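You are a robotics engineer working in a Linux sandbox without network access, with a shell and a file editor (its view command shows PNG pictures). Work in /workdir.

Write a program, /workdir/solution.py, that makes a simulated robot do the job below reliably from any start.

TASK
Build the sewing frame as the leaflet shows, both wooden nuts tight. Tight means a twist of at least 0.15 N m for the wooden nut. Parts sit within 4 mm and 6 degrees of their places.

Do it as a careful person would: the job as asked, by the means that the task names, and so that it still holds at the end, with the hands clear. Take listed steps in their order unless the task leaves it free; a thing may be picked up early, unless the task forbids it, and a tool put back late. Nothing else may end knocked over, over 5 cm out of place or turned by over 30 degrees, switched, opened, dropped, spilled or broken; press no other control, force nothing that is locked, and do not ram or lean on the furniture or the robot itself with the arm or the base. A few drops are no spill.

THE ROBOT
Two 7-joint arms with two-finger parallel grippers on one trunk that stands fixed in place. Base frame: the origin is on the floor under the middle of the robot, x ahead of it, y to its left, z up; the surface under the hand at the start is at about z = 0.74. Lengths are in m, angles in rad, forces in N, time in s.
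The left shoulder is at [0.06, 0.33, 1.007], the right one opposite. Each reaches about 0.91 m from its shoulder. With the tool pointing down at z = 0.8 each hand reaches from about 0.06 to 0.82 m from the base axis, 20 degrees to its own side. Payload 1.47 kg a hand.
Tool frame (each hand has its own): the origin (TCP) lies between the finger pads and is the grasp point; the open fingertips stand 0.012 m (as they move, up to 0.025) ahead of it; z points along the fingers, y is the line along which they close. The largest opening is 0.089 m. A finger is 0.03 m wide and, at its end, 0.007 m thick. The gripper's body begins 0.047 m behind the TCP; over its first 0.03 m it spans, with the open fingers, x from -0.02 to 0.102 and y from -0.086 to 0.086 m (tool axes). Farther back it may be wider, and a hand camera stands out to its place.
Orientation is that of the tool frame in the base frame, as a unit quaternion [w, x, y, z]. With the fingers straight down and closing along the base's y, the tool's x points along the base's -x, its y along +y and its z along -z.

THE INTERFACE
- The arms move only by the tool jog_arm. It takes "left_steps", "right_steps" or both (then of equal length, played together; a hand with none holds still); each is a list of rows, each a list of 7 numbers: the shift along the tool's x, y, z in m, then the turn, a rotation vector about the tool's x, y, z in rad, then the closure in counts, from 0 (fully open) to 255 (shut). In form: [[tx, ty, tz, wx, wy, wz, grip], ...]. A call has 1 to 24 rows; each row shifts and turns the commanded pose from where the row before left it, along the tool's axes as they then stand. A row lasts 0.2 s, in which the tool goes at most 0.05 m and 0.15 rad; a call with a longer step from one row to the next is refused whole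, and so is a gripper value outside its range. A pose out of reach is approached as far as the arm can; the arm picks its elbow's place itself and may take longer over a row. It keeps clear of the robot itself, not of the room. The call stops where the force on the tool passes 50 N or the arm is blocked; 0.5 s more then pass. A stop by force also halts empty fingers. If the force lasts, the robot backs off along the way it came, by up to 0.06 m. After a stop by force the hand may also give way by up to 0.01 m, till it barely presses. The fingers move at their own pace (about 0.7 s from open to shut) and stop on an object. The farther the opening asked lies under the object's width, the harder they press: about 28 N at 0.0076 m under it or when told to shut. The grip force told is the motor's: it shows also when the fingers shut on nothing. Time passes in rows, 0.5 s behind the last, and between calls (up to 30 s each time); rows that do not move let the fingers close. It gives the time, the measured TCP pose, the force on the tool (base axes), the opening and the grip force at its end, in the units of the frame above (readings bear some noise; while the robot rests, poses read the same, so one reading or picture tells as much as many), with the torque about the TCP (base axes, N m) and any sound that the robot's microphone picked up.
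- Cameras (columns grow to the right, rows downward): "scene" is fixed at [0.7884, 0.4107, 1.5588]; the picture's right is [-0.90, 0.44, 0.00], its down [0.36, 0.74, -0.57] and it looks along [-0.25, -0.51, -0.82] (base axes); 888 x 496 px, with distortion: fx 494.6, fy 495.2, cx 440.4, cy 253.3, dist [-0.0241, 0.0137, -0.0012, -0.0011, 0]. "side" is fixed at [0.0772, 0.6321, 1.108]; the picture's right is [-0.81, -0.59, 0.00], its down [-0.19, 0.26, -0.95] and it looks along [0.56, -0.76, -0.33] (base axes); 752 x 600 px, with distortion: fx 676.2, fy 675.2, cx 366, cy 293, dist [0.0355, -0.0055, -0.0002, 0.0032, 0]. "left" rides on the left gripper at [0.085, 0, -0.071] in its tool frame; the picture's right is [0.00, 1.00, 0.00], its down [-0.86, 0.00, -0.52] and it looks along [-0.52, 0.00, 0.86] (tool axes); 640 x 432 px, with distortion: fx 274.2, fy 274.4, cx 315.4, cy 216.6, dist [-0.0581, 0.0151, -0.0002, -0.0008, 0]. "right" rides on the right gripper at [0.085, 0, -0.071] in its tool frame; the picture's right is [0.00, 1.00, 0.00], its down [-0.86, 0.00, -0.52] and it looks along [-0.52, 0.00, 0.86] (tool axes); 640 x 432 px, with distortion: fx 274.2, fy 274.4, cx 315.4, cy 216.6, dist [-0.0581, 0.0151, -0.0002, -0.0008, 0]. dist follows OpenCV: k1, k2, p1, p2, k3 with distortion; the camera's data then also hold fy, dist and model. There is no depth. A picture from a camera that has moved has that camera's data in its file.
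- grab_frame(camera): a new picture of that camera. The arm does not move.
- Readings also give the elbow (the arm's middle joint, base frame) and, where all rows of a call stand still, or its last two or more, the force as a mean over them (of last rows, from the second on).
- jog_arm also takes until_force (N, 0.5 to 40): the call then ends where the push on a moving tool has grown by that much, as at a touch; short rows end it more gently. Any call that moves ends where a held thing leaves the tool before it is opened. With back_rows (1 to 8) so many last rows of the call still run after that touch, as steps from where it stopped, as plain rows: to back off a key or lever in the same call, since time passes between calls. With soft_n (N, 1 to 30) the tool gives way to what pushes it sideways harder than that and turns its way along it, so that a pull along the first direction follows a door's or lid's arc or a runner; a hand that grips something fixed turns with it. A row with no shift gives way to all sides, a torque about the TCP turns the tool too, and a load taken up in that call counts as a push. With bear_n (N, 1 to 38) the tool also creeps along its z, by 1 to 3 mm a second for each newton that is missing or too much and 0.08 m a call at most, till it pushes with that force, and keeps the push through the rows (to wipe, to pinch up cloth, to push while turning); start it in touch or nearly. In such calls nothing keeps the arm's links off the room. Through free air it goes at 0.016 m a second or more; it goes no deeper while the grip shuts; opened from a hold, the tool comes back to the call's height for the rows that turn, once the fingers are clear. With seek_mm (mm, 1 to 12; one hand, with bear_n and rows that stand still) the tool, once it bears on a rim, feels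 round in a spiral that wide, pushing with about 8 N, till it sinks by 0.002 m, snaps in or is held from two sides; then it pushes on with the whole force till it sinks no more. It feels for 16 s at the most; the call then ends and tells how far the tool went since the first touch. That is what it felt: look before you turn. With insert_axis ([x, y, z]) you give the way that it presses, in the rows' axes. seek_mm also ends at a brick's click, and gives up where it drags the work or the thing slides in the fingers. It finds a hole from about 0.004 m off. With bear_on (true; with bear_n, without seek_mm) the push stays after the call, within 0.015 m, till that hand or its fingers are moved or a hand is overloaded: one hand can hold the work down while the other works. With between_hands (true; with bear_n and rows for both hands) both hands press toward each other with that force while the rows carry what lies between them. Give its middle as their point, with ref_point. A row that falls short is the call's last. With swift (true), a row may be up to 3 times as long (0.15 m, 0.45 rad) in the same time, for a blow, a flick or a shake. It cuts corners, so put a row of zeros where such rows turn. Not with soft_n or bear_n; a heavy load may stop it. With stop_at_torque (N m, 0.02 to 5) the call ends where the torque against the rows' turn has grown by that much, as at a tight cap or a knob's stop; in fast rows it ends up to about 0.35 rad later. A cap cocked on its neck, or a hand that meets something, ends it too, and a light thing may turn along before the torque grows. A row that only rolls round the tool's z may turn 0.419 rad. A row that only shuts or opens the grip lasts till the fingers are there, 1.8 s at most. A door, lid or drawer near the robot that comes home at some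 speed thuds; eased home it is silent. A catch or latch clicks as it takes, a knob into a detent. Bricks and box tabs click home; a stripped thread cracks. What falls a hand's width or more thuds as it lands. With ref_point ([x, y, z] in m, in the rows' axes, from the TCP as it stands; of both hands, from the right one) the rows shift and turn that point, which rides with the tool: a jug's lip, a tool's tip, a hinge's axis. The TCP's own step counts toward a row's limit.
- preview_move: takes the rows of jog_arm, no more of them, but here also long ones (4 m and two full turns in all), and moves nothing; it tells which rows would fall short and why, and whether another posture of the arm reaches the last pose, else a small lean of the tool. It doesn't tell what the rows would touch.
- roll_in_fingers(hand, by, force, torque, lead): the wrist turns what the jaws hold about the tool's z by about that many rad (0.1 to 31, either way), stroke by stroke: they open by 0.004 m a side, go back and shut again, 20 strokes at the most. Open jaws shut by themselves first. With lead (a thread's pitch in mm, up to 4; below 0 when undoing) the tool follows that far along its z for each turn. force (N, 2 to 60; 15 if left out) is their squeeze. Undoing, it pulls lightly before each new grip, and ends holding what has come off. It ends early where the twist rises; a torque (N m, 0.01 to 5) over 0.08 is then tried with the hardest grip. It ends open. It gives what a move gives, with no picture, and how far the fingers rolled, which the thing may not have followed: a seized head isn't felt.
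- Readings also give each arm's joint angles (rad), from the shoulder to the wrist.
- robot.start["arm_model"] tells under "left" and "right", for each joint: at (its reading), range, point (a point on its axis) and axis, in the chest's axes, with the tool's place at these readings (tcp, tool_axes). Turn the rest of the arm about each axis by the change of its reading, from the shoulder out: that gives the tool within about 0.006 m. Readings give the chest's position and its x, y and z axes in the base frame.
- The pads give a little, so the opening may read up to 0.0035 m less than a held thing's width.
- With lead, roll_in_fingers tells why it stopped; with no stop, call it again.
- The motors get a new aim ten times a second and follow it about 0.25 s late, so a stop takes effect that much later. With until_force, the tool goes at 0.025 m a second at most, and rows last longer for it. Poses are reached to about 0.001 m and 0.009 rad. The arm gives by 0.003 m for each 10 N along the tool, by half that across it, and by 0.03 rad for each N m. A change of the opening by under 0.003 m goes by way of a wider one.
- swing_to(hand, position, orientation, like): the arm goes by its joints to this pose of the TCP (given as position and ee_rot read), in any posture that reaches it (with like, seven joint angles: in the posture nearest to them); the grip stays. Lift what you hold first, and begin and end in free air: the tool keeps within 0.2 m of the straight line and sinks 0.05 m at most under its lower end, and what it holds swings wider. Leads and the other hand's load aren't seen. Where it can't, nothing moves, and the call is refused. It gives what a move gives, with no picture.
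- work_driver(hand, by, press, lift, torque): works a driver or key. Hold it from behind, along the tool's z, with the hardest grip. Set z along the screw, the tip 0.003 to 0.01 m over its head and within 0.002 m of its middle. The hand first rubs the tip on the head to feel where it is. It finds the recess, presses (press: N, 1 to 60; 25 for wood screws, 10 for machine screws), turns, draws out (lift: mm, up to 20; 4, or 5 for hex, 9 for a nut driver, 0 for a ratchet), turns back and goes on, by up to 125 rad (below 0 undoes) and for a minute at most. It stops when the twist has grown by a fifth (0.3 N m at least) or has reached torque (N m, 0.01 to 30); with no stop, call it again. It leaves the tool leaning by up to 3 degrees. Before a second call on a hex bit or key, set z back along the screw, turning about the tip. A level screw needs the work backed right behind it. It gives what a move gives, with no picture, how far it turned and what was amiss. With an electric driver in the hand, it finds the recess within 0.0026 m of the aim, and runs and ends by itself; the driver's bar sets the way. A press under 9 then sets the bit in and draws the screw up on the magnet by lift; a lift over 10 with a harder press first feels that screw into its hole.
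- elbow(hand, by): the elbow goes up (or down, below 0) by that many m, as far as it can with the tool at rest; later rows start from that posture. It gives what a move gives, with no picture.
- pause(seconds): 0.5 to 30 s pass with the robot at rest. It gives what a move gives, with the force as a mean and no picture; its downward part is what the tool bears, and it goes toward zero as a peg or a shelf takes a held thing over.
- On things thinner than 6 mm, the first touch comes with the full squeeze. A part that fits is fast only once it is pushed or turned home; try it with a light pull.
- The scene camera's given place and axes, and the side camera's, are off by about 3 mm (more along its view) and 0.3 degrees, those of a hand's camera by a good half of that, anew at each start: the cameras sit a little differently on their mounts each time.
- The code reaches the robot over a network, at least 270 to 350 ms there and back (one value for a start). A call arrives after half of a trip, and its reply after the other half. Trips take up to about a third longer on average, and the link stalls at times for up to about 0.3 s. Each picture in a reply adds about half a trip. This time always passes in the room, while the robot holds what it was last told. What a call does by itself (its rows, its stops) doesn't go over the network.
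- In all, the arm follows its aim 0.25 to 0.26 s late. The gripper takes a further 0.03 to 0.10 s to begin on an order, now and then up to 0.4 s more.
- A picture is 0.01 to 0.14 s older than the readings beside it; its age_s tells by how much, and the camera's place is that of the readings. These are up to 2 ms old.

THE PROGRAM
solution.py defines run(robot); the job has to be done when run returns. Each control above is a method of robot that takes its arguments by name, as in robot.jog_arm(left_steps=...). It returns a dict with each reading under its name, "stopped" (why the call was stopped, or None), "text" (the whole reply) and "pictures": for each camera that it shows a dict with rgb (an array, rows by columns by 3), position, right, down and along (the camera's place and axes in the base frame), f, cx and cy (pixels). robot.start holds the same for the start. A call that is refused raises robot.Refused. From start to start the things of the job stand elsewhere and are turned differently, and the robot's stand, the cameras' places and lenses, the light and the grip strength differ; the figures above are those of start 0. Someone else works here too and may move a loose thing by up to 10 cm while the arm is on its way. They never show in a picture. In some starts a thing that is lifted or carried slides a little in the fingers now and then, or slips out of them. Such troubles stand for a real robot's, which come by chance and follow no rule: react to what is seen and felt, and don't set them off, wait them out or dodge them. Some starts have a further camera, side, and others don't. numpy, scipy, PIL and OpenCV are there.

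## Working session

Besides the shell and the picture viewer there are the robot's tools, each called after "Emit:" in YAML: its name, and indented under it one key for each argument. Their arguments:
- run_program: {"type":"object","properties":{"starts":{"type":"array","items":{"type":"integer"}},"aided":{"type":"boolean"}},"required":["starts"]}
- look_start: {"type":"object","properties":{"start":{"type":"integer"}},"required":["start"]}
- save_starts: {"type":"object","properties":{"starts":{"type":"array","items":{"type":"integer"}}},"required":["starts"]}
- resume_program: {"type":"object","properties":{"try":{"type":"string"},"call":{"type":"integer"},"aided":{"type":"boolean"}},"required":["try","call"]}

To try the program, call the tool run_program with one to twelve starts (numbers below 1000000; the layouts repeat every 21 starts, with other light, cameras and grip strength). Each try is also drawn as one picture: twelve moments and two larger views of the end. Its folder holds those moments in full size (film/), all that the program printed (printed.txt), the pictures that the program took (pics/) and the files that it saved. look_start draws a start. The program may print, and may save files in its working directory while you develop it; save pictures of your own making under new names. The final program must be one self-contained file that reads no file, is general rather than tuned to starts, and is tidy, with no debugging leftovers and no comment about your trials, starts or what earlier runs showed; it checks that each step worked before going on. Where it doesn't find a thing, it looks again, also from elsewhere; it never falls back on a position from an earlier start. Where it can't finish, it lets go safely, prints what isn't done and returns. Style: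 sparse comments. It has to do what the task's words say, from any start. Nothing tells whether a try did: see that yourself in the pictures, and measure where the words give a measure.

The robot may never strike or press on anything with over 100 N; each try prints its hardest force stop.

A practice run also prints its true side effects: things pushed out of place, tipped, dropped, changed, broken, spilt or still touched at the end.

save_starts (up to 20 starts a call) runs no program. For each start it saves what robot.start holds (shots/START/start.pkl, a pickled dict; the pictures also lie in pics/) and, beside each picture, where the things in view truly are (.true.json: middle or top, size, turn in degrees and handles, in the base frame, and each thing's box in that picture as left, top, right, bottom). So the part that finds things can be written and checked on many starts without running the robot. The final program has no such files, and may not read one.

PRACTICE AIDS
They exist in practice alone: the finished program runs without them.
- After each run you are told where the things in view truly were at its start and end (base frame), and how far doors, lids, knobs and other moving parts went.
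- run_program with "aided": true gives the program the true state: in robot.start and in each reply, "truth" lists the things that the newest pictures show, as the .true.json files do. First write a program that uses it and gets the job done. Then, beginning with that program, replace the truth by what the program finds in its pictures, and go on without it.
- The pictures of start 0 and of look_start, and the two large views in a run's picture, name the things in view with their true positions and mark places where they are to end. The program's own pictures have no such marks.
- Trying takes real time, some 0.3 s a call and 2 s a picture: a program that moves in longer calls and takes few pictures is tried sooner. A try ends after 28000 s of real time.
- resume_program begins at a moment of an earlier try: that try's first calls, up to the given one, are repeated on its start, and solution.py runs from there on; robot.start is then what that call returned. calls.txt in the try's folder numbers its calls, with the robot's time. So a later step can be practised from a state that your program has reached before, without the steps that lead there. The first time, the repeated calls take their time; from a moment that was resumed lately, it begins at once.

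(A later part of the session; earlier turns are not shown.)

Emit:
run_program:
  starts: [112,113,114,115,116,117,118,119,120,121,122,123]
  aided: true

```text
start 112: the program ran to its end; ended at 1253 s after 515 calls; force stops 0; side effects: none; picture: runs/028_start112/film.png
truly, at the start (base frame, m): frame bed middle [0.635, -0.078, 0.755], turned -91.0 degrees; upright middle [0.744, 0.066, 0.828], turned -136.0 degrees; upright middle [0.684, 0.219, 0.828], turned -142.0 degrees; crossbar middle [0.495, -0.124, 0.748], turned -90.0 degrees; gate strip middle [0.421, 0.005, 0.751], turned -99.0 degrees; sewing key middle [0.461, -0.307, 0.777], turned -89.0 degrees; cord peg middle [0.539, -0.044, 0.763], turned 96.0 degrees; sewing key middle [0.505, -0.306, 0.777], turned -89.0 degrees; cord peg middle [0.729, -0.197, 0.763], turned -112.0 degrees; sewing key middle [0.549, -0.305, 0.777], turned -89.0 degrees; cord peg middle [0.491, -0.364, 0.763], turned 163.0 degrees; wooden nut middle [0.437, 0.146, 0.747], turned -97.0 degrees; wooden nut middle [0.512, 0.059, 0.747], turned -83.0 degrees; peg block middle [0.571, -0.305, 0.757], turned -89.0 degrees; upright block middle [0.645, 0.135, 0.755], turned -90.0 degrees; miniature book middle [0.585, 0.265, 0.749], turned -87.0 degrees
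truly, at the end (base frame, m): frame bed middle [0.635, -0.078, 0.755], turned -91.0 degrees; upright middle [0.61, -0.192, 0.836], turned 176.0 degrees; upright middle [0.616, 0.038, 0.836], turned 176.0 degrees; crossbar middle [0.613, -0.077, 0.898], turned -91.0 degrees; gate strip middle [0.59, -0.076, 0.769], turned -91.0 degrees; sewing key middle [0.626, -0.023, 0.773], turned -92.0 degrees; cord peg middle [0.614, -0.077, 0.903], turned 8.0 degrees; sewing key middle [0.624, -0.078, 0.773], turned -91.0 degrees; cord peg middle [0.615, -0.021, 0.903], turned -112.0 degrees; sewing key middle [0.623, -0.133, 0.773], turned -91.0 degrees; cord peg middle [0.612, -0.132, 0.903], turned -172.0 degrees; wooden nut middle [0.616, 0.038, 0.913], turned -122.0 degrees; wooden nut middle [0.61, -0.192, 0.913], turned -119.0 degrees; brown mailer right front ear middle [0.456, 0.443, 0.741], turned to -0.0 degrees (shut 90.0, open 0.0); brown mailer right inner wall middle [0.535, 0.369, 0.741], turned to -0.0 degrees (shut 90.0, open 0.0); peg block middle [0.571, -0.305, 0.757], turned -89.0 degrees
truly, parts that move: brown mailer right front ear turns from 90 (shut) to 0 (open) degrees: -0 at the start, -0 to -0 on the way, -0 at the end; brown mailer right inner wall turns from 90 (shut) to 0 (open) degrees: -0 at the start, -0 to -0 on the way, -0 at the end; brown mailer right wall top turns from 90 (shut) to 0 (open) degrees: -0 at the start, -0 to -0 on the way, -0 at the end; cover of the sketches book turns from 0 (shut) to 178 (open) degrees: -0 at the start, -0 to -0 on the way, -0 at the end; cover of the day book book turns from 0 (shut) to 178 (open) degrees: -0 at the start, -0 to -0 on the way, -0 at the end
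Trouble: the peg was dropped on purpose.
Trouble: the peg was dropped on purpose.
The sewing frame is built.
VERDICT ok worst 1.7 []

start 113: the program ran to its end; ended at 1206 s after 455 calls; force stops 0; side effects: none; picture: runs/028_start113/film.png
truly, at the start (base frame, m): frame bed middle [0.612, -0.14, 0.755], turned -93.0 degrees; upright middle [0.732, 0.007, 0.828], turned 105.0 degrees; upright middle [0.698, 0.213, 0.828], turned 41.0 degrees; crossbar middle [0.503, -0.113, 0.748], turned -93.0 degrees; gate strip middle [0.433, -0.079, 0.751], turned -80.0 degrees; sewing key middle [0.45, -0.364, 0.777], turned -85.0 degrees; cord peg middle [0.472, -0.284, 0.763], turned 37.0 degrees; sewing key middle [0.494, -0.36, 0.777], turned -85.0 degrees; cord peg middle [0.412, -0.197, 0.763], turned 46.0 degrees; sewing key middle [0.538, -0.356, 0.777], turned -85.0 degrees; cord peg middle [0.803, -0.337, 0.763], turned 61.0 degrees; wooden nut middle [0.509, 0.087, 0.747], turned 146.0 degrees; wooden nut middle [0.437, 0.09, 0.747], turned -43.0 degrees; upright block middle [0.645, 0.085, 0.755], turned -90.0 degrees; miniature book middle [0.585, 0.215, 0.749], turned -87.0 degrees; brown mailer right inner wall middle [0.535, 0.319, 0.741], turned to -0.0 degrees (shut 90.0, open 0.0)
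truly, at the end (base frame, m): frame bed middle [0.612, -0.14, 0.755], turned -93.0 degrees; upright middle [0.584, -0.254, 0.836], turned 85.0 degrees; upright middle [0.596, -0.024, 0.836], turned -5.0 degrees; crossbar middle [0.591, -0.138, 0.898], turned -93.0 degrees; gate strip middle [0.567, -0.138, 0.769], turned -93.0 degrees; sewing key middle [0.604, -0.084, 0.773], turned -93.0 degrees; cord peg middle [0.588, -0.193, 0.903], turned 28.0 degrees; sewing key middle [0.602, -0.139, 0.773], turned -93.0 degrees; cord peg middle [0.593, -0.083, 0.903], turned 166.0 degrees; sewing key middle [0.599, -0.194, 0.773], turned -91.0 degrees; cord peg middle [0.59, -0.138, 0.903], turned 118.0 degrees; wooden nut middle [0.596, -0.024, 0.913], turned 132.0 degrees; wooden nut middle [0.584, -0.254, 0.913], turned -155.0 degrees; brown mailer right front ear middle [0.456, 0.393, 0.741], turned to -0.0 degrees (shut 90.0, open 0.0); brown mailer right inner wall middle [0.535, 0.319, 0.741], turned to -0.0 degrees (shut 90.0, open 0.0); brown mailer right wall top middle [0.535, 0.35, 0.741], turned to -0.0 degrees (shut 90.0, open 0.0)
truly, parts that move: brown mailer right inner wall turns from 90 (shut) to 0 (open) degrees: -0 at the start, -0 to -0 on the way, -0 at the end; brown mailer right front ear turns from 90 (shut) to 0 (open) degrees: -0 at the start, -0 to -0 on the way, -0 at the end; brown mailer right wall top turns from 90 (shut) to 0 (open) degrees: -0 at the start, -0 to -0 on the way, -0 at the end; cover of the sketches book turns from 0 (shut) to 178 (open) degrees: -0 at the start, -0 to -0 on the way, -0 at the end; cover of the day book book turns from 0 (shut) to 178 (open) degrees: -0 at the start, -0 to -0 on the way, -0 at the end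; brown mailer right lid wing turns from 90 (shut) to 0 (open) degrees: 0 at the start, 0 to 0 on the way, 0 at the end
Trouble: the upright was dropped on purpose.
Trouble: the peg was dropped on purpose.
The sewing frame is built.
VERDICT ok worst 1.3 []

start 114: the program ran to its end; ended at 1493 s after 640 calls; force stops 0; side effects: none; picture: runs/028_start114/film.png
truly, at the start (base frame, m): frame bed middle [0.517, -0.027, 0.755], turned -94.0 degrees; upright middle [0.387, 0.185, 0.828], turned 66.0 degrees; upright middle [0.369, 0.271, 0.828], turned -55.0 degrees; crossbar middle [0.395, -0.04, 0.748], turned -88.0 degrees; gate strip middle [0.337, -0.028, 0.751], turned -94.0 degrees; sewing key middle [0.406, -0.291, 0.777], turned -76.0 degrees; cord peg middle [0.333, -0.289, 0.763], turned 64.0 degrees; sewing key middle [0.449, -0.281, 0.777], turned -76.0 degrees; cord peg middle [0.657, -0.092, 0.763], turned -9.0 degrees; sewing key middle [0.492, -0.27, 0.777], turned -76.0 degrees; cord peg middle [0.6, -0.277, 0.77], turned -165.0 degrees; wooden nut middle [0.326, 0.1, 0.747], turned -138.0 degrees; wooden nut middle [0.644, 0.074, 0.747], turned -164.0 degrees; upright block middle [0.545, 0.185, 0.755], turned -90.0 degrees; peg block middle [0.513, -0.265, 0.757], turned -76.0 degrees; miniature book middle [0.485, 0.315, 0.749], turned -87.0 degrees
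truly, at the end (base frame, m): frame bed middle [0.517, -0.027, 0.755], turned -94.0 degrees; upright middle [0.487, -0.14, 0.836], turned 83.0 degrees; upright middle [0.503, 0.089, 0.836], turned 174.0 degrees; crossbar middle [0.494, -0.026, 0.898], turned -94.0 degrees; gate strip middle [0.472, -0.023, 0.769], turned -94.0 degrees; sewing key middle [0.506, -0.026, 0.773], turned 86.0 degrees; cord peg middle [0.495, -0.025, 0.903], turned 58.0 degrees; sewing key middle [0.511, 0.029, 0.773], turned -94.0 degrees; cord peg middle [0.498, 0.03, 0.903], turned -14.0 degrees; cord peg middle [0.491, -0.08, 0.903], turned -138.0 degrees; wooden nut middle [0.487, -0.14, 0.913], turned -180.0 degrees; wooden nut middle [0.503, 0.089, 0.913], turned 133.0 degrees; miniature book middle [0.486, 0.314, 0.749], turned -87.0 degrees; brown mailer right inner wall middle [0.435, 0.419, 0.742], turned to -0.0 degrees (shut 90.0, open 0.0); peg block middle [0.513, -0.265, 0.757], turned -76.0 degrees; brown mailer right wall top middle [0.435, 0.45, 0.742], turned to -0.0 degrees (shut 90.0, open 0.0)
truly, parts that move: brown mailer right inner wall turns from 90 (shut) to 0 (open) degrees: -0 at the start, -0 to -0 on the way, -0 at the end; brown mailer right wall top turns from 90 (shut) to 0 (open) degrees: -0 at the start, -0 to -0 on the way, -0 at the end; cover of the sketches book turns from 0 (shut) to 178 (open) degrees: -0 at the start, -0 to -0 on the way, -0 at the end; cover of the day book book turns from 0 (shut) to 178 (open) degrees: -0 at the start, -0 to -0 on the way, -0 at the end; brown mailer right outer wall turns from 90 (shut) to 0 (open) degrees: 0 at the start, 0 to 0 on the way, 0 at the end
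Trouble: the key was dropped on purpose.
Trouble: the key slipped out.
Trouble: the key doesn't look seated.
Trouble: the upright was dropped on purpose.
The sewing frame is built.
VERDICT ok worst 1.2 []

start 115: the program ran to its end; ended at 1985 s after 910 calls; force stops 0; side effects: none; picture: runs/028_start115/film.png
truly, at the start (base frame, m): frame bed middle [0.705, -0.022, 0.755], turned -88.0 degrees; upright middle [0.81, 0.119, 0.828], turned 8.0 degrees; upright middle [0.839, 0.209, 0.828], turned 57.0 degrees; crossbar middle [0.596, -0.037, 0.748], turned -92.0 degrees; gate strip middle [0.548, -0.028, 0.751], turned -88.0 degrees; sewing key middle [0.617, -0.23, 0.777], turned -91.0 degrees; cord peg middle [0.564, -0.227, 0.763], turned -131.0 degrees; sewing key middle [0.661, -0.231, 0.777], turned -91.0 degrees; cord peg middle [0.839, 0.077, 0.763], turned -94.0 degrees; sewing key middle [0.705, -0.232, 0.777], turned -91.0 degrees; cord peg middle [0.519, -0.279, 0.763], turned -33.0 degrees; wooden nut middle [0.542, 0.256, 0.747], turned -10.0 degrees; wooden nut middle [0.627, 0.235, 0.747], turned 23.0 degrees; upright block middle [0.745, 0.185, 0.755], turned -90.0 degrees; miniature book middle [0.685, 0.315, 0.749], turned -87.0 degrees; brown mailer right inner wall middle [0.635, 0.419, 0.741], turned to -0.0 degrees (shut 90.0, open 0.0)
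truly, at the end (base frame, m): frame bed middle [0.705, -0.021, 0.755], turned -88.0 degrees; upright middle [0.68, 0.093, 0.836], turned 0.0 degrees; upright middle [0.686, -0.137, 0.836], turned -1.0 degrees; crossbar middle [0.684, -0.021, 0.898], turned -88.0 degrees; gate strip middle [0.66, -0.023, 0.769], turned -88.0 degrees; sewing key middle [0.693, 0.034, 0.773], turned -88.0 degrees; cord peg middle [0.685, -0.077, 0.903], turned 140.0 degrees; sewing key middle [0.695, -0.022, 0.773], turned -89.0 degrees; cord peg middle [0.682, 0.033, 0.903], turned -129.0 degrees; sewing key middle [0.696, -0.076, 0.773], turned -89.0 degrees; cord peg middle [0.683, -0.021, 0.903], turned -76.0 degrees; wooden nut middle [0.686, -0.137, 0.913], turned -90.0 degrees; wooden nut middle [0.68, 0.093, 0.913], turned -28.0 degrees; endpaper sheet middle [0.11, -0.615, 1.06]
truly, parts that move: brown mailer right inner wall turns from 90 (shut) to 0 (open) degrees: -0 at the start, -0 to -0 on the way, -0 at the end; cover of the sketches book turns from 0 (shut) to 178 (open) degrees: -0 at the start, -0 to -0 on the way, -0 at the end; brown mailer right front ear turns from 90 (shut) to 0 (open) degrees: -0 at the start, -0 to -0 on the way, -0 at the end; cover of the day book book turns from 0 (shut) to 178 (open) degrees: -0 at the start, -0 to -0 on the way, -0 at the end
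Trouble: the strip was dropped on purpose.
Trouble: the strip isn't where it was.
Trouble: the key was dropped on purpose.
The sewing frame is built.
VERDICT ok worst 1.2 []

start 116: the program ran to its end; ended at 1594 s after 757 calls; force stops 0; side effects: none; picture: runs/028_start116/film.png
truly, at the start (base frame, m): frame bed middle [0.42, -0.021, 0.755], turned -84.0 degrees; upright middle [0.55, 0.089, 0.828], turned -154.0 degrees; upright middle [0.607, 0.244, 0.828], turned 27.0 degrees; crossbar middle [0.293, -0.009, 0.748], turned -95.0 degrees; gate strip middle [0.226, -0.02, 0.751], turned -78.0 degrees; sewing key middle [0.329, -0.222, 0.777], turned -88.0 degrees; cord peg middle [0.607, -0.281, 0.763], turned -50.0 degrees; sewing key middle [0.373, -0.22, 0.777], turned -88.0 degrees; cord peg middle [0.495, -0.293, 0.763], turned -49.0 degrees; sewing key middle [0.417, -0.218, 0.777], turned -88.0 degrees; cord peg middle [0.253, -0.29, 0.763], turned 176.0 degrees; wooden nut middle [0.321, 0.205, 0.747], turned -42.0 degrees; wooden nut middle [0.238, 0.273, 0.747], turned -129.0 degrees; peg block middle [0.439, -0.217, 0.757], turned -88.0 degrees; upright block middle [0.445, 0.185, 0.755], turned -90.0 degrees; miniature book middle [0.385, 0.315, 0.749], turned -87.0 degrees
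truly, at the end (base frame, m): frame bed middle [0.42, -0.021, 0.755], turned -84.0 degrees; upright middle [0.411, -0.137, 0.836], turned -176.0 degrees; upright middle [0.387, 0.091, 0.836], turned 4.0 degrees; crossbar middle [0.399, -0.023, 0.898], turned -84.0 degrees; gate strip middle [0.375, -0.026, 0.769], turned -84.0 degrees; sewing key middle [0.41, -0.021, 0.773], turned -84.0 degrees; cord peg middle [0.393, 0.032, 0.903], turned 112.0 degrees; sewing key middle [0.405, 0.033, 0.773], turned -83.0 degrees; cord peg middle [0.405, -0.077, 0.903], turned -42.0 degrees; sewing key middle [0.417, -0.077, 0.773], turned -85.0 degrees; cord peg middle [0.399, -0.022, 0.903], turned -178.0 degrees; wooden nut middle [0.387, 0.091, 0.913], turned -38.0 degrees; wooden nut middle [0.411, -0.137, 0.913], turned 143.0 degrees; miniature book middle [0.385, 0.315, 0.749], turned -87.0 degrees; brown mailer right inner wall middle [0.335, 0.419, 0.741], turned to -0.0 degrees (shut 90.0, open 0.0); peg block middle [0.439, -0.217, 0.757], turned -88.0 degrees
truly, parts that move: brown mailer right inner wall turns from 90 (shut) to 0 (open) degrees: -0 at the start, -0 to -0 on the way, -0 at the end; brown mailer right wall top turns from 90 (shut) to 0 (open) degrees: -0 at the start, -0 to -0 on the way, -0 at the end; brown mailer right lid wing turns from 90 (shut) to 0 (open) degrees: 0 at the start, 0 to 0 on the way, 0 at the end; cover of the sketches book turns from 0 (shut) to 178 (open) degrees: -0 at the start, -0 to -0 on the way, -0 at the end; cover of the day book book turns from 0 (shut) to 178 (open) degrees: -0 at the start, -0 to -0 on the way, -0 at the end
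Trouble: the nut was dropped on purpose.
Trouble: the peg was dropped on purpose.
The sewing frame is built.
VERDICT ok worst 1.6 []

start 117: the program ran to its end; ended at 2144 s after 976 calls; force stops 0; side effects: none; picture: runs/028_start117/film.png
truly, at the start (base frame, m): frame bed middle [0.711, -0.096, 0.755], turned -89.0 degrees; upright middle [0.574, 0.231, 0.828], turned 9.0 degrees; upright middle [0.613, 0.176, 0.828], turned 44.0 degrees; crossbar middle [0.606, -0.035, 0.748], turned -93.0 degrees; gate strip middle [0.544, -0.15, 0.751], turned -97.0 degrees; sewing key middle [0.534, -0.304, 0.777], turned -96.0 degrees; cord peg middle [0.606, -0.245, 0.763], turned 44.0 degrees; sewing key middle [0.577, -0.309, 0.777], turned -96.0 degrees; cord peg middle [0.82, -0.11, 0.763], turned -91.0 degrees; sewing key middle [0.621, -0.313, 0.777], turned -96.0 degrees; cord peg middle [0.503, -0.131, 0.763], turned 20.0 degrees; wooden nut middle [0.835, -0.046, 0.747], turned 86.0 degrees; wooden nut middle [0.532, -0.005, 0.747], turned 143.0 degrees; peg block middle [0.643, -0.316, 0.757], turned -96.0 degrees; cover of the sketches book middle [0.408, -0.665, 0.771], turned to -0.0 degrees (shut 0.0, open 178.0); notebook middle [0.406, -0.665, 0.764], turned 0.0 degrees
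truly, at the end (base frame, m): frame bed middle [0.711, -0.096, 0.755], turned -89.0 degrees; upright middle [0.686, 0.019, 0.836], turned -1.0 degrees; upright middle [0.69, -0.211, 0.836], turned -1.0 degrees; crossbar middle [0.687, -0.096, 0.898], turned -89.0 degrees; gate strip middle [0.666, -0.096, 0.769], turned -89.0 degrees; sewing key middle [0.701, -0.095, 0.773], turned -89.0 degrees; cord peg middle [0.687, -0.151, 0.903], turned 60.0 degrees; sewing key middle [0.701, -0.041, 0.773], turned -89.0 degrees; cord peg middle [0.687, -0.096, 0.903], turned -46.0 degrees; sewing key middle [0.702, -0.151, 0.773], turned -89.0 degrees; cord peg middle [0.685, -0.041, 0.903], turned 16.0 degrees; wooden nut middle [0.689, -0.211, 0.913], turned 30.0 degrees; wooden nut middle [0.685, 0.019, 0.913], turned -175.0 degrees; endpaper sheet middle [0.11, -0.665, 1.06]; brown mailer right front ear middle [0.556, 0.442, 0.741], turned to -0.0 degrees (shut 90.0, open 0.0)
truly, parts that move: cover of the sketches book turns from 0 (shut) to 178 (open) degrees: -0 at the start, -0 to -0 on the way, -0 at the end; brown mailer right front ear turns from 90 (shut) to 0 (open) degrees: -0 at the start, -0 to -0 on the way, -0 at the end; brown mailer right inner wall turns from 90 (shut) to 0 (open) degrees: -0 at the start, -0 to -0 on the way, -0 at the end; cover of the day book book turns from 0 (shut) to 178 (open) degrees: -0 at the start, -0 to -0 on the way, -0 at the end; brown mailer right wall top turns from 90 (shut) to 0 (open) degrees: -0 at the start, -0 to -0 on the way, -0 at the end
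Trouble: the strip was dropped on purpose.
Trouble: the crossbar was dropped on purpose.
Trouble: the crossbar was moved.
Trouble: the nut slipped out.
Trouble: the peg slipped out.
The sewing frame is built.
VERDICT ok worst 3.1 []

start 118: the program ran to its end; ended at 1435 s after 571 calls; force stops 0; side effects: none; picture: runs/028_start118/film.png
truly, at the start (base frame, m): frame bed middle [0.605, -0.04, 0.755], turned -91.0 degrees; upright middle [0.438, 0.035, 0.828], turned 85.0 degrees; upright middle [0.726, 0.102, 0.828], turned 53.0 degrees; crossbar middle [0.496, -0.055, 0.748], turned -87.0 degrees; gate strip middle [0.43, -0.085, 0.751], turned -104.0 degrees; sewing key middle [0.492, -0.275, 0.777], turned -89.0 degrees; cord peg middle [0.796, -0.31, 0.763], turned -154.0 degrees; sewing key middle [0.536, -0.274, 0.777], turned -89.0 degrees; cord peg middle [0.719, -0.039, 0.763], turned 158.0 degrees; sewing key middle [0.58, -0.273, 0.777], turned -89.0 degrees; cord peg middle [0.718, -0.127, 0.763], turned 42.0 degrees; wooden nut middle [0.445, 0.309, 0.747], turned 97.0 degrees; wooden nut middle [0.485, 0.163, 0.747], turned -105.0 degrees; peg block middle [0.602, -0.272, 0.757], turned -89.0 degrees; upright block middle [0.645, 0.185, 0.755], turned -90.0 degrees; miniature book middle [0.585, 0.315, 0.749], turned -87.0 degrees
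truly, at the end (base frame, m): frame bed middle [0.605, -0.04, 0.755], turned -91.0 degrees; upright middle [0.58, -0.155, 0.836], turned 86.0 degrees; upright middle [0.586, 0.075, 0.836], turned 86.0 degrees; crossbar middle [0.583, -0.041, 0.898], turned -91.0 degrees; gate strip middle [0.561, -0.039, 0.769], turned -91.0 degrees; sewing key middle [0.597, 0.014, 0.773], turned -90.0 degrees; cord peg middle [0.583, -0.041, 0.903], turned -156.0 degrees; sewing key middle [0.595, -0.041, 0.773], turned 89.0 degrees; cord peg middle [0.585, 0.015, 0.903], turned -173.0 degrees; sewing key middle [0.594, -0.096, 0.773], turned -92.0 degrees; cord peg middle [0.582, -0.095, 0.903], turned 41.0 degrees; wooden nut middle [0.586, 0.075, 0.913], turned 63.0 degrees; wooden nut middle [0.58, -0.155, 0.913], turned -120.0 degrees; brown mailer right front ear middle [0.456, 0.493, 0.741], turned to -0.0 degrees (shut 90.0, open 0.0); brown mailer right inner wall middle [0.535, 0.419, 0.741], turned to -0.0 degrees (shut 90.0, open 0.0); endpaper sheet middle [0.01, -0.615, 1.06]
truly, parts that move: brown mailer right front ear turns from 90 (shut) to 0 (open) degrees: -0 at the start, -0 to -0 on the way, -0 at the end; brown mailer right inner wall turns from 90 (shut) to 0 (open) degrees: -0 at the start, -0 to -0 on the way, -0 at the end; cover of the sketches book turns from 0 (shut) to 178 (open) degrees: -0 at the start, -0 to -0 on the way, -0 at the end; cover of the day book book turns from 0 (shut) to 178 (open) degrees: -0 at the start, -0 to -0 on the way, -0 at the end; brown mailer right wall top turns from 90 (shut) to 0 (open) degrees: -0 at the start, -0 to -0 on the way, -0 at the end; brown mailer right lid wing turns from 90 (shut) to 0 (open) degrees: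 0 at the start, 0 to 0 on the way, 0 at the end
Trouble: the key was dropped on purpose.
Trouble: the crossbar was dropped on purpose.
The sewing frame is built.
VERDICT ok worst 1.5 []

start 119: the program ran to its end; ended at 1602 s after 665 calls; force stops 0; side effects: none; picture: runs/028_start119/film.png
truly, at the start (base frame, m): frame bed middle [0.655, -0.011, 0.755], turned -90.0 degrees; upright middle [0.784, 0.049, 0.828], turned -159.0 degrees; upright middle [0.796, 0.12, 0.828], turned 28.0 degrees; crossbar middle [0.532, 0.031, 0.748], turned 89.0 degrees; gate strip middle [0.476, -0.043, 0.751], turned -85.0 degrees; sewing key middle [0.525, -0.24, 0.777], turned -90.0 degrees; cord peg middle [0.495, -0.161, 0.763], turned 37.0 degrees; sewing key middle [0.569, -0.24, 0.777], turned -90.0 degrees; cord peg middle [0.666, -0.302, 0.763], turned 94.0 degrees; sewing key middle [0.613, -0.24, 0.777], turned -90.0 degrees; cord peg middle [0.596, -0.307, 0.763], turned -111.0 degrees; wooden nut middle [0.512, 0.272, 0.747], turned -115.0 degrees; wooden nut middle [0.476, 0.087, 0.747], turned 0.0 degrees; upright block middle [0.695, 0.185, 0.755], turned -90.0 degrees; miniature book middle [0.635, 0.315, 0.749], turned -87.0 degrees; peg block middle [0.635, -0.24, 0.757], turned -90.0 degrees
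truly, at the end (base frame, m): frame bed middle [0.655, -0.011, 0.755], turned -90.0 degrees; upright middle [0.633, -0.126, 0.836], turned 178.0 degrees; upright middle [0.634, 0.104, 0.836], turned -2.0 degrees; crossbar middle [0.634, -0.011, 0.898], turned 90.0 degrees; gate strip middle [0.611, -0.012, 0.769], turned -90.0 degrees; sewing key middle [0.646, -0.011, 0.773], turned -91.0 degrees; cord peg middle [0.634, -0.065, 0.903], turned 22.0 degrees; sewing key middle [0.645, 0.043, 0.773], turned -90.0 degrees; cord peg middle [0.634, 0.045, 0.903], turned -29.0 degrees; sewing key middle [0.645, -0.066, 0.773], turned -90.0 degrees; cord peg middle [0.634, -0.011, 0.903], turned -110.0 degrees; wooden nut middle [0.634, 0.104, 0.913], turned -163.0 degrees; wooden nut middle [0.633, -0.126, 0.913], turned -22.0 degrees; endpaper sheet middle [0.06, -0.615, 1.06]; brown mailer right front ear middle [0.506, 0.492, 0.741], turned to -0.0 degrees (shut 90.0, open 0.0)
truly, parts that move: brown mailer right inner wall turns from 90 (shut) to 0 (open) degrees: -0 at the start, -0 to -0 on the way, -0 at the end; brown mailer right front ear turns from 90 (shut) to 0 (open) degrees: -0 at the start, -0 to -0 on the way, -0 at the end; cover of the sketches book turns from 0 (shut) to 178 (open) degrees: -0 at the start, -0 to -0 on the way, -0 at the end; cover of the day book book turns from 0 (shut) to 178 (open) degrees: -0 at the start, -0 to -0 on the way, -0 at the end; brown mailer right wall top turns from 90 (shut) to 0 (open) degrees: -0 at the start, -0 to -0 on the way, -0 at the end
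Trouble: the crossbar was dropped on purpose.
Trouble: the crossbar doesn't look seated.
Trouble: the peg was dropped on purpose.
Trouble: the peg isn't where it was.
Trouble: the peg slipped out.
The sewing frame is built.
VERDICT ok worst 1.4 []

start 120: the program ran to its end; ended at 1694 s after 763 calls; force stops 0; side effects: none; picture: runs/028_start120/film.png
truly, at the start (base frame, m): frame bed middle [0.411, -0.048, 0.755], turned -91.0 degrees; upright middle [0.534, 0.101, 0.828], turned 12.0 degrees; upright middle [0.247, 0.187, 0.828], turned 32.0 degrees; crossbar middle [0.284, -0.032, 0.748], turned -90.0 degrees; gate strip middle [0.235, -0.106, 0.751], turned 90.0 degrees; sewing key middle [0.286, -0.259, 0.777], turned -83.0 degrees; cord peg middle [0.324, -0.314, 0.763], turned -110.0 degrees; sewing key middle [0.33, -0.254, 0.777], turned -83.0 degrees; cord peg middle [0.214, -0.285, 0.763], turned -142.0 degrees; sewing key middle [0.374, -0.249, 0.777], turned -83.0 degrees; cord peg middle [0.507, -0.101, 0.763], turned 112.0 degrees; wooden nut middle [0.293, 0.289, 0.747], turned -165.0 degrees; wooden nut middle [0.331, 0.198, 0.747], turned 9.0 degrees; peg block middle [0.395, -0.246, 0.757], turned -83.0 degrees; upright block middle [0.445, 0.185, 0.755], turned -90.0 degrees; frame leaflet middle [0.678, -0.062, 0.873], turned -92.0 degrees
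truly, at the end (base frame, m): frame bed middle [0.41, -0.048, 0.755], turned -91.0 degrees; upright middle [0.386, -0.162, 0.836], turned -4.0 degrees; upright middle [0.391, 0.067, 0.836], turned -3.0 degrees; crossbar middle [0.388, -0.047, 0.898], turned -91.0 degrees; gate strip middle [0.365, -0.047, 0.769], turned 89.0 degrees; sewing key middle [0.401, 0.007, 0.773], turned -93.0 degrees; cord peg middle [0.388, -0.048, 0.903], turned -109.0 degrees; sewing key middle [0.4, -0.048, 0.773], turned -91.0 degrees; cord peg middle [0.389, 0.008, 0.903], turned -112.0 degrees; sewing key middle [0.399, -0.102, 0.773], turned -91.0 degrees; cord peg middle [0.386, -0.102, 0.903], turned -166.0 degrees; wooden nut middle [0.391, 0.067, 0.913], turned -173.0 degrees; wooden nut middle [0.386, -0.162, 0.913], turned 0.0 degrees; miniature book middle [0.385, 0.315, 0.749], turned -87.0 degrees; peg block middle [0.395, -0.246, 0.757], turned -83.0 degrees; brown mailer right inner wall middle [0.335, 0.419, 0.741], turned to -0.0 degrees (shut 90.0, open 0.0)
truly, parts that move: brown mailer right inner wall turns from 90 (shut) to 0 (open) degrees: -0 at the start, -0 to -0 on the way, -0 at the end; brown mailer right wall top turns from 90 (shut) to 0 (open) degrees: -0 at the start, -0 to -0 on the way, -0 at the end; cover of the sketches book turns from 0 (shut) to 178 (open) degrees: -0 at the start, -0 to -0 on the way, -0 at the end; cover of the day book book turns from 0 (shut) to 178 (open) degrees: -0 at the start, -0 to -0 on the way, -0 at the end
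Trouble: the peg was dropped on purpose.
Trouble: the peg was dropped on purpose.
The sewing frame is built.
VERDICT ok worst 1.0 []

start 121: the program ran to its end; ended at 1463 s after 595 calls; force stops 0; side effects: none; picture: runs/028_start121/film.png
truly, at the start (base frame, m): frame bed middle [0.603, -0.005, 0.755], turned -89.0 degrees; upright middle [0.707, 0.266, 0.828], turned -140.0 degrees; upright middle [0.63, 0.249, 0.828], turned 94.0 degrees; crossbar middle [0.485, -0.04, 0.748], turned -93.0 degrees; gate strip middle [0.417, -0.073, 0.751], turned -88.0 degrees; sewing key middle [0.435, -0.236, 0.777], turned -91.0 degrees; cord peg middle [0.732, -0.061, 0.763], turned 21.0 degrees; sewing key middle [0.479, -0.236, 0.777], turned -91.0 degrees; cord peg middle [0.73, -0.157, 0.763], turned -128.0 degrees; sewing key middle [0.523, -0.237, 0.777], turned -91.0 degrees; cord peg middle [0.725, 0.046, 0.763], turned -175.0 degrees; wooden nut middle [0.433, 0.154, 0.747], turned -9.0 degrees; wooden nut middle [0.501, 0.184, 0.747], turned -137.0 degrees; peg block middle [0.545, -0.237, 0.757], turned -91.0 degrees; upright block middle [0.645, 0.185, 0.755], turned -90.0 degrees; miniature book middle [0.585, 0.315, 0.749], turned -87.0 degrees
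truly, at the end (base frame, m): frame bed middle [0.603, -0.005, 0.755], turned -89.0 degrees; upright middle [0.579, 0.11, 0.836], turned -92.0 degrees; upright middle [0.583, -0.12, 0.836], turned 88.0 degrees; crossbar middle [0.581, -0.005, 0.898], turned -89.0 degrees; gate strip middle [0.559, -0.005, 0.769], turned -89.0 degrees; sewing key middle [0.594, -0.006, 0.773], turned -89.0 degrees; cord peg middle [0.582, -0.006, 0.903], turned 22.0 degrees; sewing key middle [0.592, 0.05, 0.773], turned -89.0 degrees; cord peg middle [0.581, 0.05, 0.903], turned -111.0 degrees; sewing key middle [0.594, -0.061, 0.773], turned -89.0 degrees; cord peg middle [0.582, -0.06, 0.903], turned 141.0 degrees; wooden nut middle [0.583, -0.12, 0.913], turned -28.0 degrees; wooden nut middle [0.579, 0.11, 0.913], turned -167.0 degrees; peg block middle [0.547, -0.238, 0.757], turned -91.0 degrees; brown mailer right front ear middle [0.456, 0.493, 0.741], turned to -0.0 degrees (shut 90.0, open 0.0); brown mailer right inner wall middle [0.535, 0.419, 0.741], turned to -0.0 degrees (shut 90.0, open 0.0)
truly, parts that move: brown mailer right front ear turns from 90 (shut) to 0 (open) degrees: -0 at the start, -0 to -0 on the way, -0 at the end; brown mailer right inner wall turns from 90 (shut) to 0 (open) degrees: -0 at the start, -0 to -0 on the way, -0 at the end; brown mailer right wall top turns from 90 (shut) to 0 (open) degrees: -0 at the start, -0 to -0 on the way, -0 at the end; cover of the sketches book turns from 0 (shut) to 178 (open) degrees: -0 at the start, -0 to -0 on the way, -0 at the end; cover of the day book book turns from 0 (shut) to 178 (open) degrees: -0 at the start, -0 to -0 on the way, -0 at the end; brown mailer right lid wing turns from 90 (shut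) to 0 (open) degrees: 0 at the start, 0 to 0 on the way, 0 at the end
Trouble: the key was dropped on purpose.
Trouble: the key slipped out.
Trouble: the upright slipped out.
Trouble: the crossbar was dropped on purpose.
The sewing frame is built.
VERDICT ok worst 1.3 []

start 122: the program ran to its end; ended at 1523 s after 635 calls; force stops 0; side effects: none; picture: runs/028_start122/film.png
truly, at the start (base frame, m): frame bed middle [0.511, -0.012, 0.755], turned -92.0 degrees; upright middle [0.643, 0.282, 0.828], turned 34.0 degrees; upright middle [0.643, 0.089, 0.828], turned -16.0 degrees; crossbar middle [0.395, 0.055, 0.748], turned -92.0 degrees; gate strip middle [0.33, -0.009, 0.751], turned 104.0 degrees; sewing key middle [0.401, -0.254, 0.777], turned -82.0 degrees; cord peg middle [0.693, -0.291, 0.763], turned 8.0 degrees; sewing key middle [0.445, -0.248, 0.777], turned -82.0 degrees; cord peg middle [0.612, -0.128, 0.763], turned 61.0 degrees; sewing key middle [0.488, -0.242, 0.777], turned -82.0 degrees; cord peg middle [0.322, -0.149, 0.763], turned -163.0 degrees; wooden nut middle [0.331, 0.156, 0.747], turned 121.0 degrees; wooden nut middle [0.322, 0.288, 0.747], turned 148.0 degrees; peg block middle [0.51, -0.239, 0.757], turned -82.0 degrees; upright block middle [0.545, 0.185, 0.755], turned -90.0 degrees; frame leaflet middle [0.794, -0.03, 0.873], turned -90.0 degrees
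truly, at the end (base frame, m): frame bed middle [0.511, -0.012, 0.755], turned -92.0 degrees; upright middle [0.493, 0.104, 0.836], turned 175.0 degrees; upright middle [0.485, -0.126, 0.836], turned -4.0 degrees; crossbar middle [0.489, -0.011, 0.898], turned -92.0 degrees; gate strip middle [0.466, -0.011, 0.769], turned 88.0 degrees; sewing key middle [0.504, 0.043, 0.773], turned -92.0 degrees; cord peg middle [0.491, 0.043, 0.903], turned 36.0 degrees; sewing key middle [0.501, -0.012, 0.773], turned -92.0 degrees; cord peg middle [0.49, -0.011, 0.903], turned 149.0 degrees; sewing key middle [0.499, -0.067, 0.773], turned -93.0 degrees; cord peg middle [0.487, -0.067, 0.903], turned 180.0 degrees; wooden nut middle [0.485, -0.126, 0.913], turned 59.0 degrees; wooden nut middle [0.493, 0.104, 0.913], turned 138.0 degrees; miniature book middle [0.485, 0.315, 0.749], turned -87.0 degrees; brown mailer right inner wall middle [0.435, 0.419, 0.741], turned to -0.0 degrees (shut 90.0, open 0.0); peg block middle [0.51, -0.239, 0.757], turned -82.0 degrees
truly, parts that move: brown mailer right inner wall turns from 90 (shut) to 0 (open) degrees: -0 at the start, -0 to -0 on the way, -0 at the end; brown mailer right wall top turns from 90 (shut) to 0 (open) degrees: -0 at the start, -0 to -0 on the way, -0 at the end; brown mailer right lid wing turns from 90 (shut) to 0 (open) degrees: 0 at the start, 0 to 0 on the way, 0 at the end
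Trouble: the strip was dropped on purpose.
Trouble: the upright was dropped on purpose.
Trouble: the nut isn't where it was.
The sewing frame is built.
VERDICT ok worst 1.2 []

start 123: the program ran to its end; ended at 1312 s after 523 calls; force stops 0; side effects: none; picture: runs/028_start123/film.png
truly, at the start (base frame, m): frame bed middle [0.644, -0.088, 0.755], turned -102.0 degrees; upright middle [0.453, 0.214, 0.828], turned 11.0 degrees; upright middle [0.471, 0.111, 0.828], turned -165.0 degrees; crossbar middle [0.484, -0.073, 0.748], turned -92.0 degrees; gate strip middle [0.421, -0.061, 0.751], turned -97.0 degrees; sewing key middle [0.498, -0.303, 0.777], turned -89.0 degrees; cord peg middle [0.8, -0.363, 0.763], turned -41.0 degrees; sewing key middle [0.542, -0.302, 0.777], turned -89.0 degrees; cord peg middle [0.516, -0.363, 0.763], turned 49.0 degrees; sewing key middle [0.586, -0.301, 0.777], turned -89.0 degrees; cord peg middle [0.495, -0.238, 0.763], turned -125.0 degrees; wooden nut middle [0.691, 0.253, 0.747], turned 12.0 degrees; wooden nut middle [0.519, 0.172, 0.747], turned -137.0 degrees; peg block middle [0.608, -0.301, 0.757], turned -89.0 degrees; miniature book middle [0.585, 0.265, 0.749], turned -87.0 degrees; upright block middle [0.645, 0.135, 0.755], turned -90.0 degrees
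truly, at the end (base frame, m): frame bed middle [0.643, -0.088, 0.755], turned -102.0 degrees; upright middle [0.645, 0.029, 0.836], turned -14.0 degrees; upright middle [0.599, -0.196, 0.836], turned 167.0 degrees; crossbar middle [0.621, -0.084, 0.898], turned -102.0 degrees; gate strip middle [0.599, -0.079, 0.769], turned -102.0 degrees; sewing key middle [0.633, -0.087, 0.773], turned 78.0 degrees; cord peg middle [0.632, -0.029, 0.903], turned 97.0 degrees; sewing key middle [0.645, -0.032, 0.773], turned -102.0 degrees; cord peg middle [0.621, -0.083, 0.903], turned 52.0 degrees; sewing key middle [0.622, -0.14, 0.773], turned -102.0 degrees; cord peg middle [0.61, -0.137, 0.903], turned -138.0 degrees; wooden nut middle [0.645, 0.029, 0.913], turned 30.0 degrees; wooden nut middle [0.599, -0.196, 0.913], turned -177.0 degrees; brown mailer right front ear middle [0.456, 0.443, 0.741], turned to -0.0 degrees (shut 90.0, open 0.0); brown mailer right inner wall middle [0.535, 0.369, 0.741], turned to -0.0 degrees (shut 90.0, open 0.0); brown mailer right wall top middle [0.535, 0.4, 0.741], turned to -0.0 degrees (shut 90.0, open 0.0)
truly, parts that move: brown mailer right front ear turns from 90 (shut) to 0 (open) degrees: -0 at the start, -0 to -0 on the way, -0 at the end; cover of the sketches book turns from 0 (shut) to 178 (open) degrees: -0 at the start, -0 to -0 on the way, -0 at the end; brown mailer right inner wall turns from 90 (shut) to 0 (open) degrees: -0 at the start, -0 to -0 on the way, -0 at the end; brown mailer right wall top turns from 90 (shut) to 0 (open) degrees: -0 at the start, -0 to -0 on the way, -0 at the end; cover of the day book book turns from 0 (shut) to 178 (open) degrees: -0 at the start, -0 to -0 on the way, -0 at the end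; brown mailer right lid wing turns from 90 (shut) to 0 (open) degrees: 0 at the start, 0 to 0 on the way, 0 at the end
Trouble: the strip was moved.
Trouble: the key was dropped on purpose.
Trouble: the peg was dropped on purpose.
The sewing frame is built.
VERDICT ok worst 1.0 []
```

```bash
cd /workdir; rm -rf src_028; cp -r src src_028; ls runs/028_start117; grep -ih "crack\|sound\|thud\|click" runs/028_*/log.txt runs/028_*/calls.txt | sed 's/.*\(sound[^|]*\).*/\1/' | cut -c1-100 | sort | uniq -c | sort -rn | head; grep -h "roll" runs/028_start117/log.txt | cut -c1-330 | head -12; cat src/z_dev.py | head -100
```

```text
calls.txt
film
film.png
log.txt
pics
printed.txt
solution.py
start.pkl
trace.pkl
      1   #80 t153 jog_ r n5  [441.8 -178.3 894.7] F[0.3, 0.2, 0.1] M[0.02, 0.02, 0.03] w38.1 q3 0.15 q7 0.2
      1   #75 t160 jog_ r n4  [559.7 -173.4 890.3] F[0.1, 0.0, -0.1] M[0.0, 0.01, -0.01] w38.2 q3 0.08 q7 0.
      1   #583 t1356 jog_ l n9  [274.9 -157.0 943.8] F[0.1, 0.4, 0.0] M[0.02, -0.02, 0.01] w27.6 q3 0.00 q7 
      1   #559 t1390 jog_ l n12  [531.5 126.6 992.5] F[0.3, -0.3, 2.6] M[0.19, -0.09, 0.01] w0.1 q3 0.09 q7 
      1   #475 t946 jog_ r n11  [563.0 -50.5 1048.5] F[1.5, -2.0, -0.2] M[0.15, 0.11, 0.01] w0.0 q3 0.00 q7 
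      1   #406 t1074 jog_ r n6  [661.0 -253.0 1039.5] F[-0.1, -0.5, 0.0] M[-0.04, 0.02, 0.0] w27.5 q3 0.04 q
      1   #377 t732 jog_ r n8  [555.4 -17.9 988.7] F[-0.4, 0.0, -0.6] M[-0.02, 0.01, 0.01] w42.4 q3 0.02 q7 
      1   #254 t616 jog_ r n12  [338.2 59.2 1028.9] F[0.3, 0.2, -0.1] M[0.02, -0.01, -0.01] w51.5 q3 -0.13 q
  #546 t1129 roll r n0 {'by': 12.566370614359172, 'torque': 0.28, 'lead': 2.0} [691.3 -211.2 939.4] F[-0.4, 0.0, 0.4] M[0.02, 0.03, 0.0] w57.4 q3 0.01 q7 0.1 fingers rolled: 12.566 | strokes: 6
  #548 t1181 roll r n0 {'by': 12.566370614359172, 'torque': 0.28, 'lead': 2.0} [692.2 -212.7 935.5] F[0.3, 0.4, 0.1] M[0.01, 0.0, -0.02] w57.4 q3 0.06 q7 0.1 fingers rolled: 12.566 | strokes: 6
  #550 t1232 roll r n0 {'by': 12.566370614359172, 'torque': 0.28, 'lead': 2.0} [691.5 -211.6 933.8] F[-0.4, 0.5, 0.8] M[0.01, 0.02, -0.01] w57.4 q3 0.06 q7 0.1 fingers rolled: 12.566 | strokes: 6
  #552 t1246 roll r n0 {'by': 12.566370614359172, 'torque': 0.28, 'lead': 2.0} [691.2 -211.7 933.6] F[0.4, -0.1, 0.5] M[-0.01, -0.01, 0.01] w57.4 q3 0.03 q7 0.3 fingers rolled: 0.035 | strokes: 2 | stopped: the twist at the wrist rose to the torque asked for


# ================================================================ development logging
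import sys, pickle, time, traceback, functools
_NAMES={'frame bed':'bed','gate strip':'strip','sewing key':'key','cord peg':'peg','wooden nut':'nut','miniature book':'book','frame leaflet':'leaflet'}
_LOG=open('log.txt','w'); _EV=[]; _S={'job':None,'n':0,'truth':[],'pics':0,'t':0}
np.set_printoptions(suppress=True,linewidth=200)
def _p(*a): print(*a,file=_LOG,flush=True)
def _mm(v): return '['+' '.join('%.1f'%(x*1000) for x in v)+']'
def _vs(part):
    c=[t for t in _S['truth'] if _NAMES.get(t['name'],t['name'])==part.kind and 'centre' in t]
    if not c: return ''
    t=min(c,key=lambda t:np.linalg.norm(np.array(t['centre'])-part.middle))
    per={'nut':45,'upright':90,'peg':1}.get(part.kind,180)
    return '%s true-belief %s yaw %.1f tilt %s/%.1f'%(part.kind,_mm(np.array(t['centre'])-part.middle),wrap(t['yaw']-np.degrees(yaw_of(part.T)),per),t['tilt'],np.degrees(lean_of(part.T)))
class _Proxy:
    def __init__(s,r): s.r=r; s.start=r.start; s.Refused=r.Refused; s.keys=set(r.start)
    def __getattr__(s,name):
        def f(**k):
            _S['n']+=1
            try: r=getattr(s.r,name)(**k)
            except s.r.Refused as e: _p('  #%d %s REFUSED %s'%(_S['n'],name,e)); _S['n']-=1; raise
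            if r.get('truth'): _S['truth']=r['truth']
            job=_S['job']
            if name=='grab_frame':
                _S['pics']+=1; _p('  #%d pic%d %s'%(_S['n'],_S['pics'],k['camera'])); return r
            h=k.get('hand') or ('left' if 'left_steps' in k else 'right' if 'right_steps' in k else None)
            if h is None or h+'_position' not in r: _p('  #%d %s'%(_S['n'],name)); return r
            opt={a:b for a,b in k.items() if not a.endswith('_steps') and a not in('hand','like','orientation','position')}
            extra=[l for l in r['text'].split('\n') if l and not l.startswith(('t:','left','right','chest','truth')) and len(l)<400]
            extra=[l[:260] for l in extra if not l.startswith((' ','{','[','stops so far'))][:4]
            _p('  #%d t%.0f %s %s n%d %s %s F%s M%s w%.1f q3 %.2f q7 %.1f %s'%(_S['n'],r['t'],name[:4],h[0],len(k.get(h+'_steps',[])),opt or '',_mm(r[h+'_position']),r[h+'_force'],r[h+'_moment'],r[h+'_gripper_width']*1000,r[h+'_joint angles'][2],r[h+'_joint angles'][6],' | '.join(extra)))
            return r
        return f
def _snap(tag):
    job=_S['job']
    _EV.append(dict(tag=tag,pics=_S['pics'],n=_S['n'],truth=_S['truth'],parts=[(p.kind,p.T.copy(),p.seat) for p in job.parts],
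        side_wall=job.side_wall,hands={h.name:dict(aim=h.aim,closure=h.closure,camera=h.camera,T=h.T,gap=h.gap,mount=h.mount.copy(),held=h.held,load=job.parts.index(h.load) if h.load in job.parts else None) for h in job.hands}))
def _wrap(cls,name):
    g=getattr(cls,name)
    def f(self,*a,**k):
        part=next((x.part if isinstance(x,Plan) else x.load if isinstance(x,Hand) else x for x in a if isinstance(x,(Plan,Part,Hand))),None)
        plan=next((x for x in a if isinstance(x,Plan)),None)
        _p('>',name,part.kind+_mm(part.middle) if part else [x for x in a if isinstance(x,str)] or '','%s cost %.1f lean %.0f w %.0f'%(plan.hand.name,plan.cost,np.degrees(np.arcsin(plan.grip.T[2,0])),plan.grip.width*1000)+'+%.0f'%(plan.grip.spare*1000) if plan else '')
        try: r=g(self,*a,**k)
        except Trouble as e: _p('< TROUBLE',name,e,_vs(part) if part else ''); _snap(name+'!'); raise
        except Exception: _p('< EXCEPTION',name,traceback.format_exc()); print('EXC',name); _snap(name+'!'); raise
        _p('<',name,_vs(part) if part else '',r if isinstance(r,(bool,str,np.bool_)) else '%.2f'%r if isinstance(r,float) else ''); _snap(name)
        if name in('survey','resurvey'):
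            for p in self.parts: _p('    =',p.kind,_mm(p.middle),'%.2f'%p.merit,'done'*bool(p.seat),_vs(p)[len(p.kind):])
            for h in self.hands: _p('    mount',_mm(h.mount[:3,3]),_mm(rotvec(h.mount[:3,:3])))
        return r
    setattr(cls,name,f)
for _n in ('survey','study','take','put','insert','relay','resurvey','search','screw','verify','let_go','set_down','inspect','check_tenon','clear_ahead','hand_over','drag','free'):
    if hasattr(Job,_n): _wrap(Job,_n)
_fit=fit
def fit(part,views,*a,**k):
    T=part.T.copy(); m=part.middle; r=_fit(part,views,*a,**k)
    if sys._getframe(1).f_code.co_name in('track','judged','inspect','side_view','put','nut_height') and 'resurvey' not in (sys._getframe(2).f_code.co_name,sys._getframe(3).f_code.co_name): _p('    fit %.2f l%.2f v%d moved %s %s %s'%(r,likeness(part,views,a[0])[0],len(views),_mm(part.middle-m),np.degrees(rotvec(part.T[:3,:3]@T[:3,:3].T)).round(1),_vs(part))); _snap('fit')
    return r
_pic=Hand.picture
def _picture(self):
    v=_pic(self); _snap('pic '+self.name)
    if self.load: _p('    held',_vs(self.load))
    return v
Hand.picture=_picture
_init=Job.__init__
def _ini(self,robot): _init(self,robot); _S['job']=self
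Job.__init__=_ini
_run=run
def run(robot):
    t=time.process_time()
    pickle.dump({k:v for k,v in robot.start.items() if k not in('pictures','text')},open('start.pkl','wb'))
    try:
        _run(_Proxy(robot))
    except Exception: _p(traceback.format_exc()); print(traceback.format_exc()[-600:])
    finally: _verdict(); pickle.dump(_EV,open('trace.pkl','wb')); _p('cpu',time.process_time()-t,'pics',_S['pics'])


def _verdict():
    try:
        job=_S['job']; truth=[]
        for cam in ('scene','left','right'):
            truth+=[t for t in job.hands[0].robot.r.grab_frame(camera=cam).get('truth') or [] if 'size' in t]
        for e in _EV[::-1][:12]: truth+=[t for t in e['truth'] if t['name'] in('sewing key','gate strip') and t['centre'][2]<0.7745 and t['centre'][2]>0.765]
        if not truth: return
        b=[t for t in truth if t['name']=='frame bed'][0]; B=level(*b['centre'][:2],TABLE,np.radians(b['yaw'])); out=[]
        bed=job.one('bed').T
        if np.linalg.norm(bed[:2,3]-B[:2,3])<0.002 and abs(wrap(yaw_of(bed)-yaw_of(B)))<0.012: B=level(*B[:3,3],yaw_of(bed))
        for k,r in RECIPES.items():
            for at in r.seats:
                p=carry(B,(np.array(at)+([0,-22,150] if r.base=='crossbar' else 0))*MM+SHAPES[k].middle)
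                c=[t for t in truth if _NAMES.get(t['name'],t['name'])==k]
                t=min(c,key=lambda t:np.linalg.norm(t['centre']-p)) if c else None
                out.append((k,1000*np.linalg.norm(t['centre']-p),t['tilt']) if t else (k,999,0))
        bad=[o for o in out if o[1]>3.5 or 5<o[2]<175 or (o[2]>5 and o[0] in('key','peg','upright'))]
        s='VERDICT %s worst %.1f %s'%('BAD' if bad else 'ok',max(o[1] for o in out),[(k,round(d),t) for k,d,t in bad]); print(s); _p(s)
    except Exception: _p(traceback.format_exc())
```

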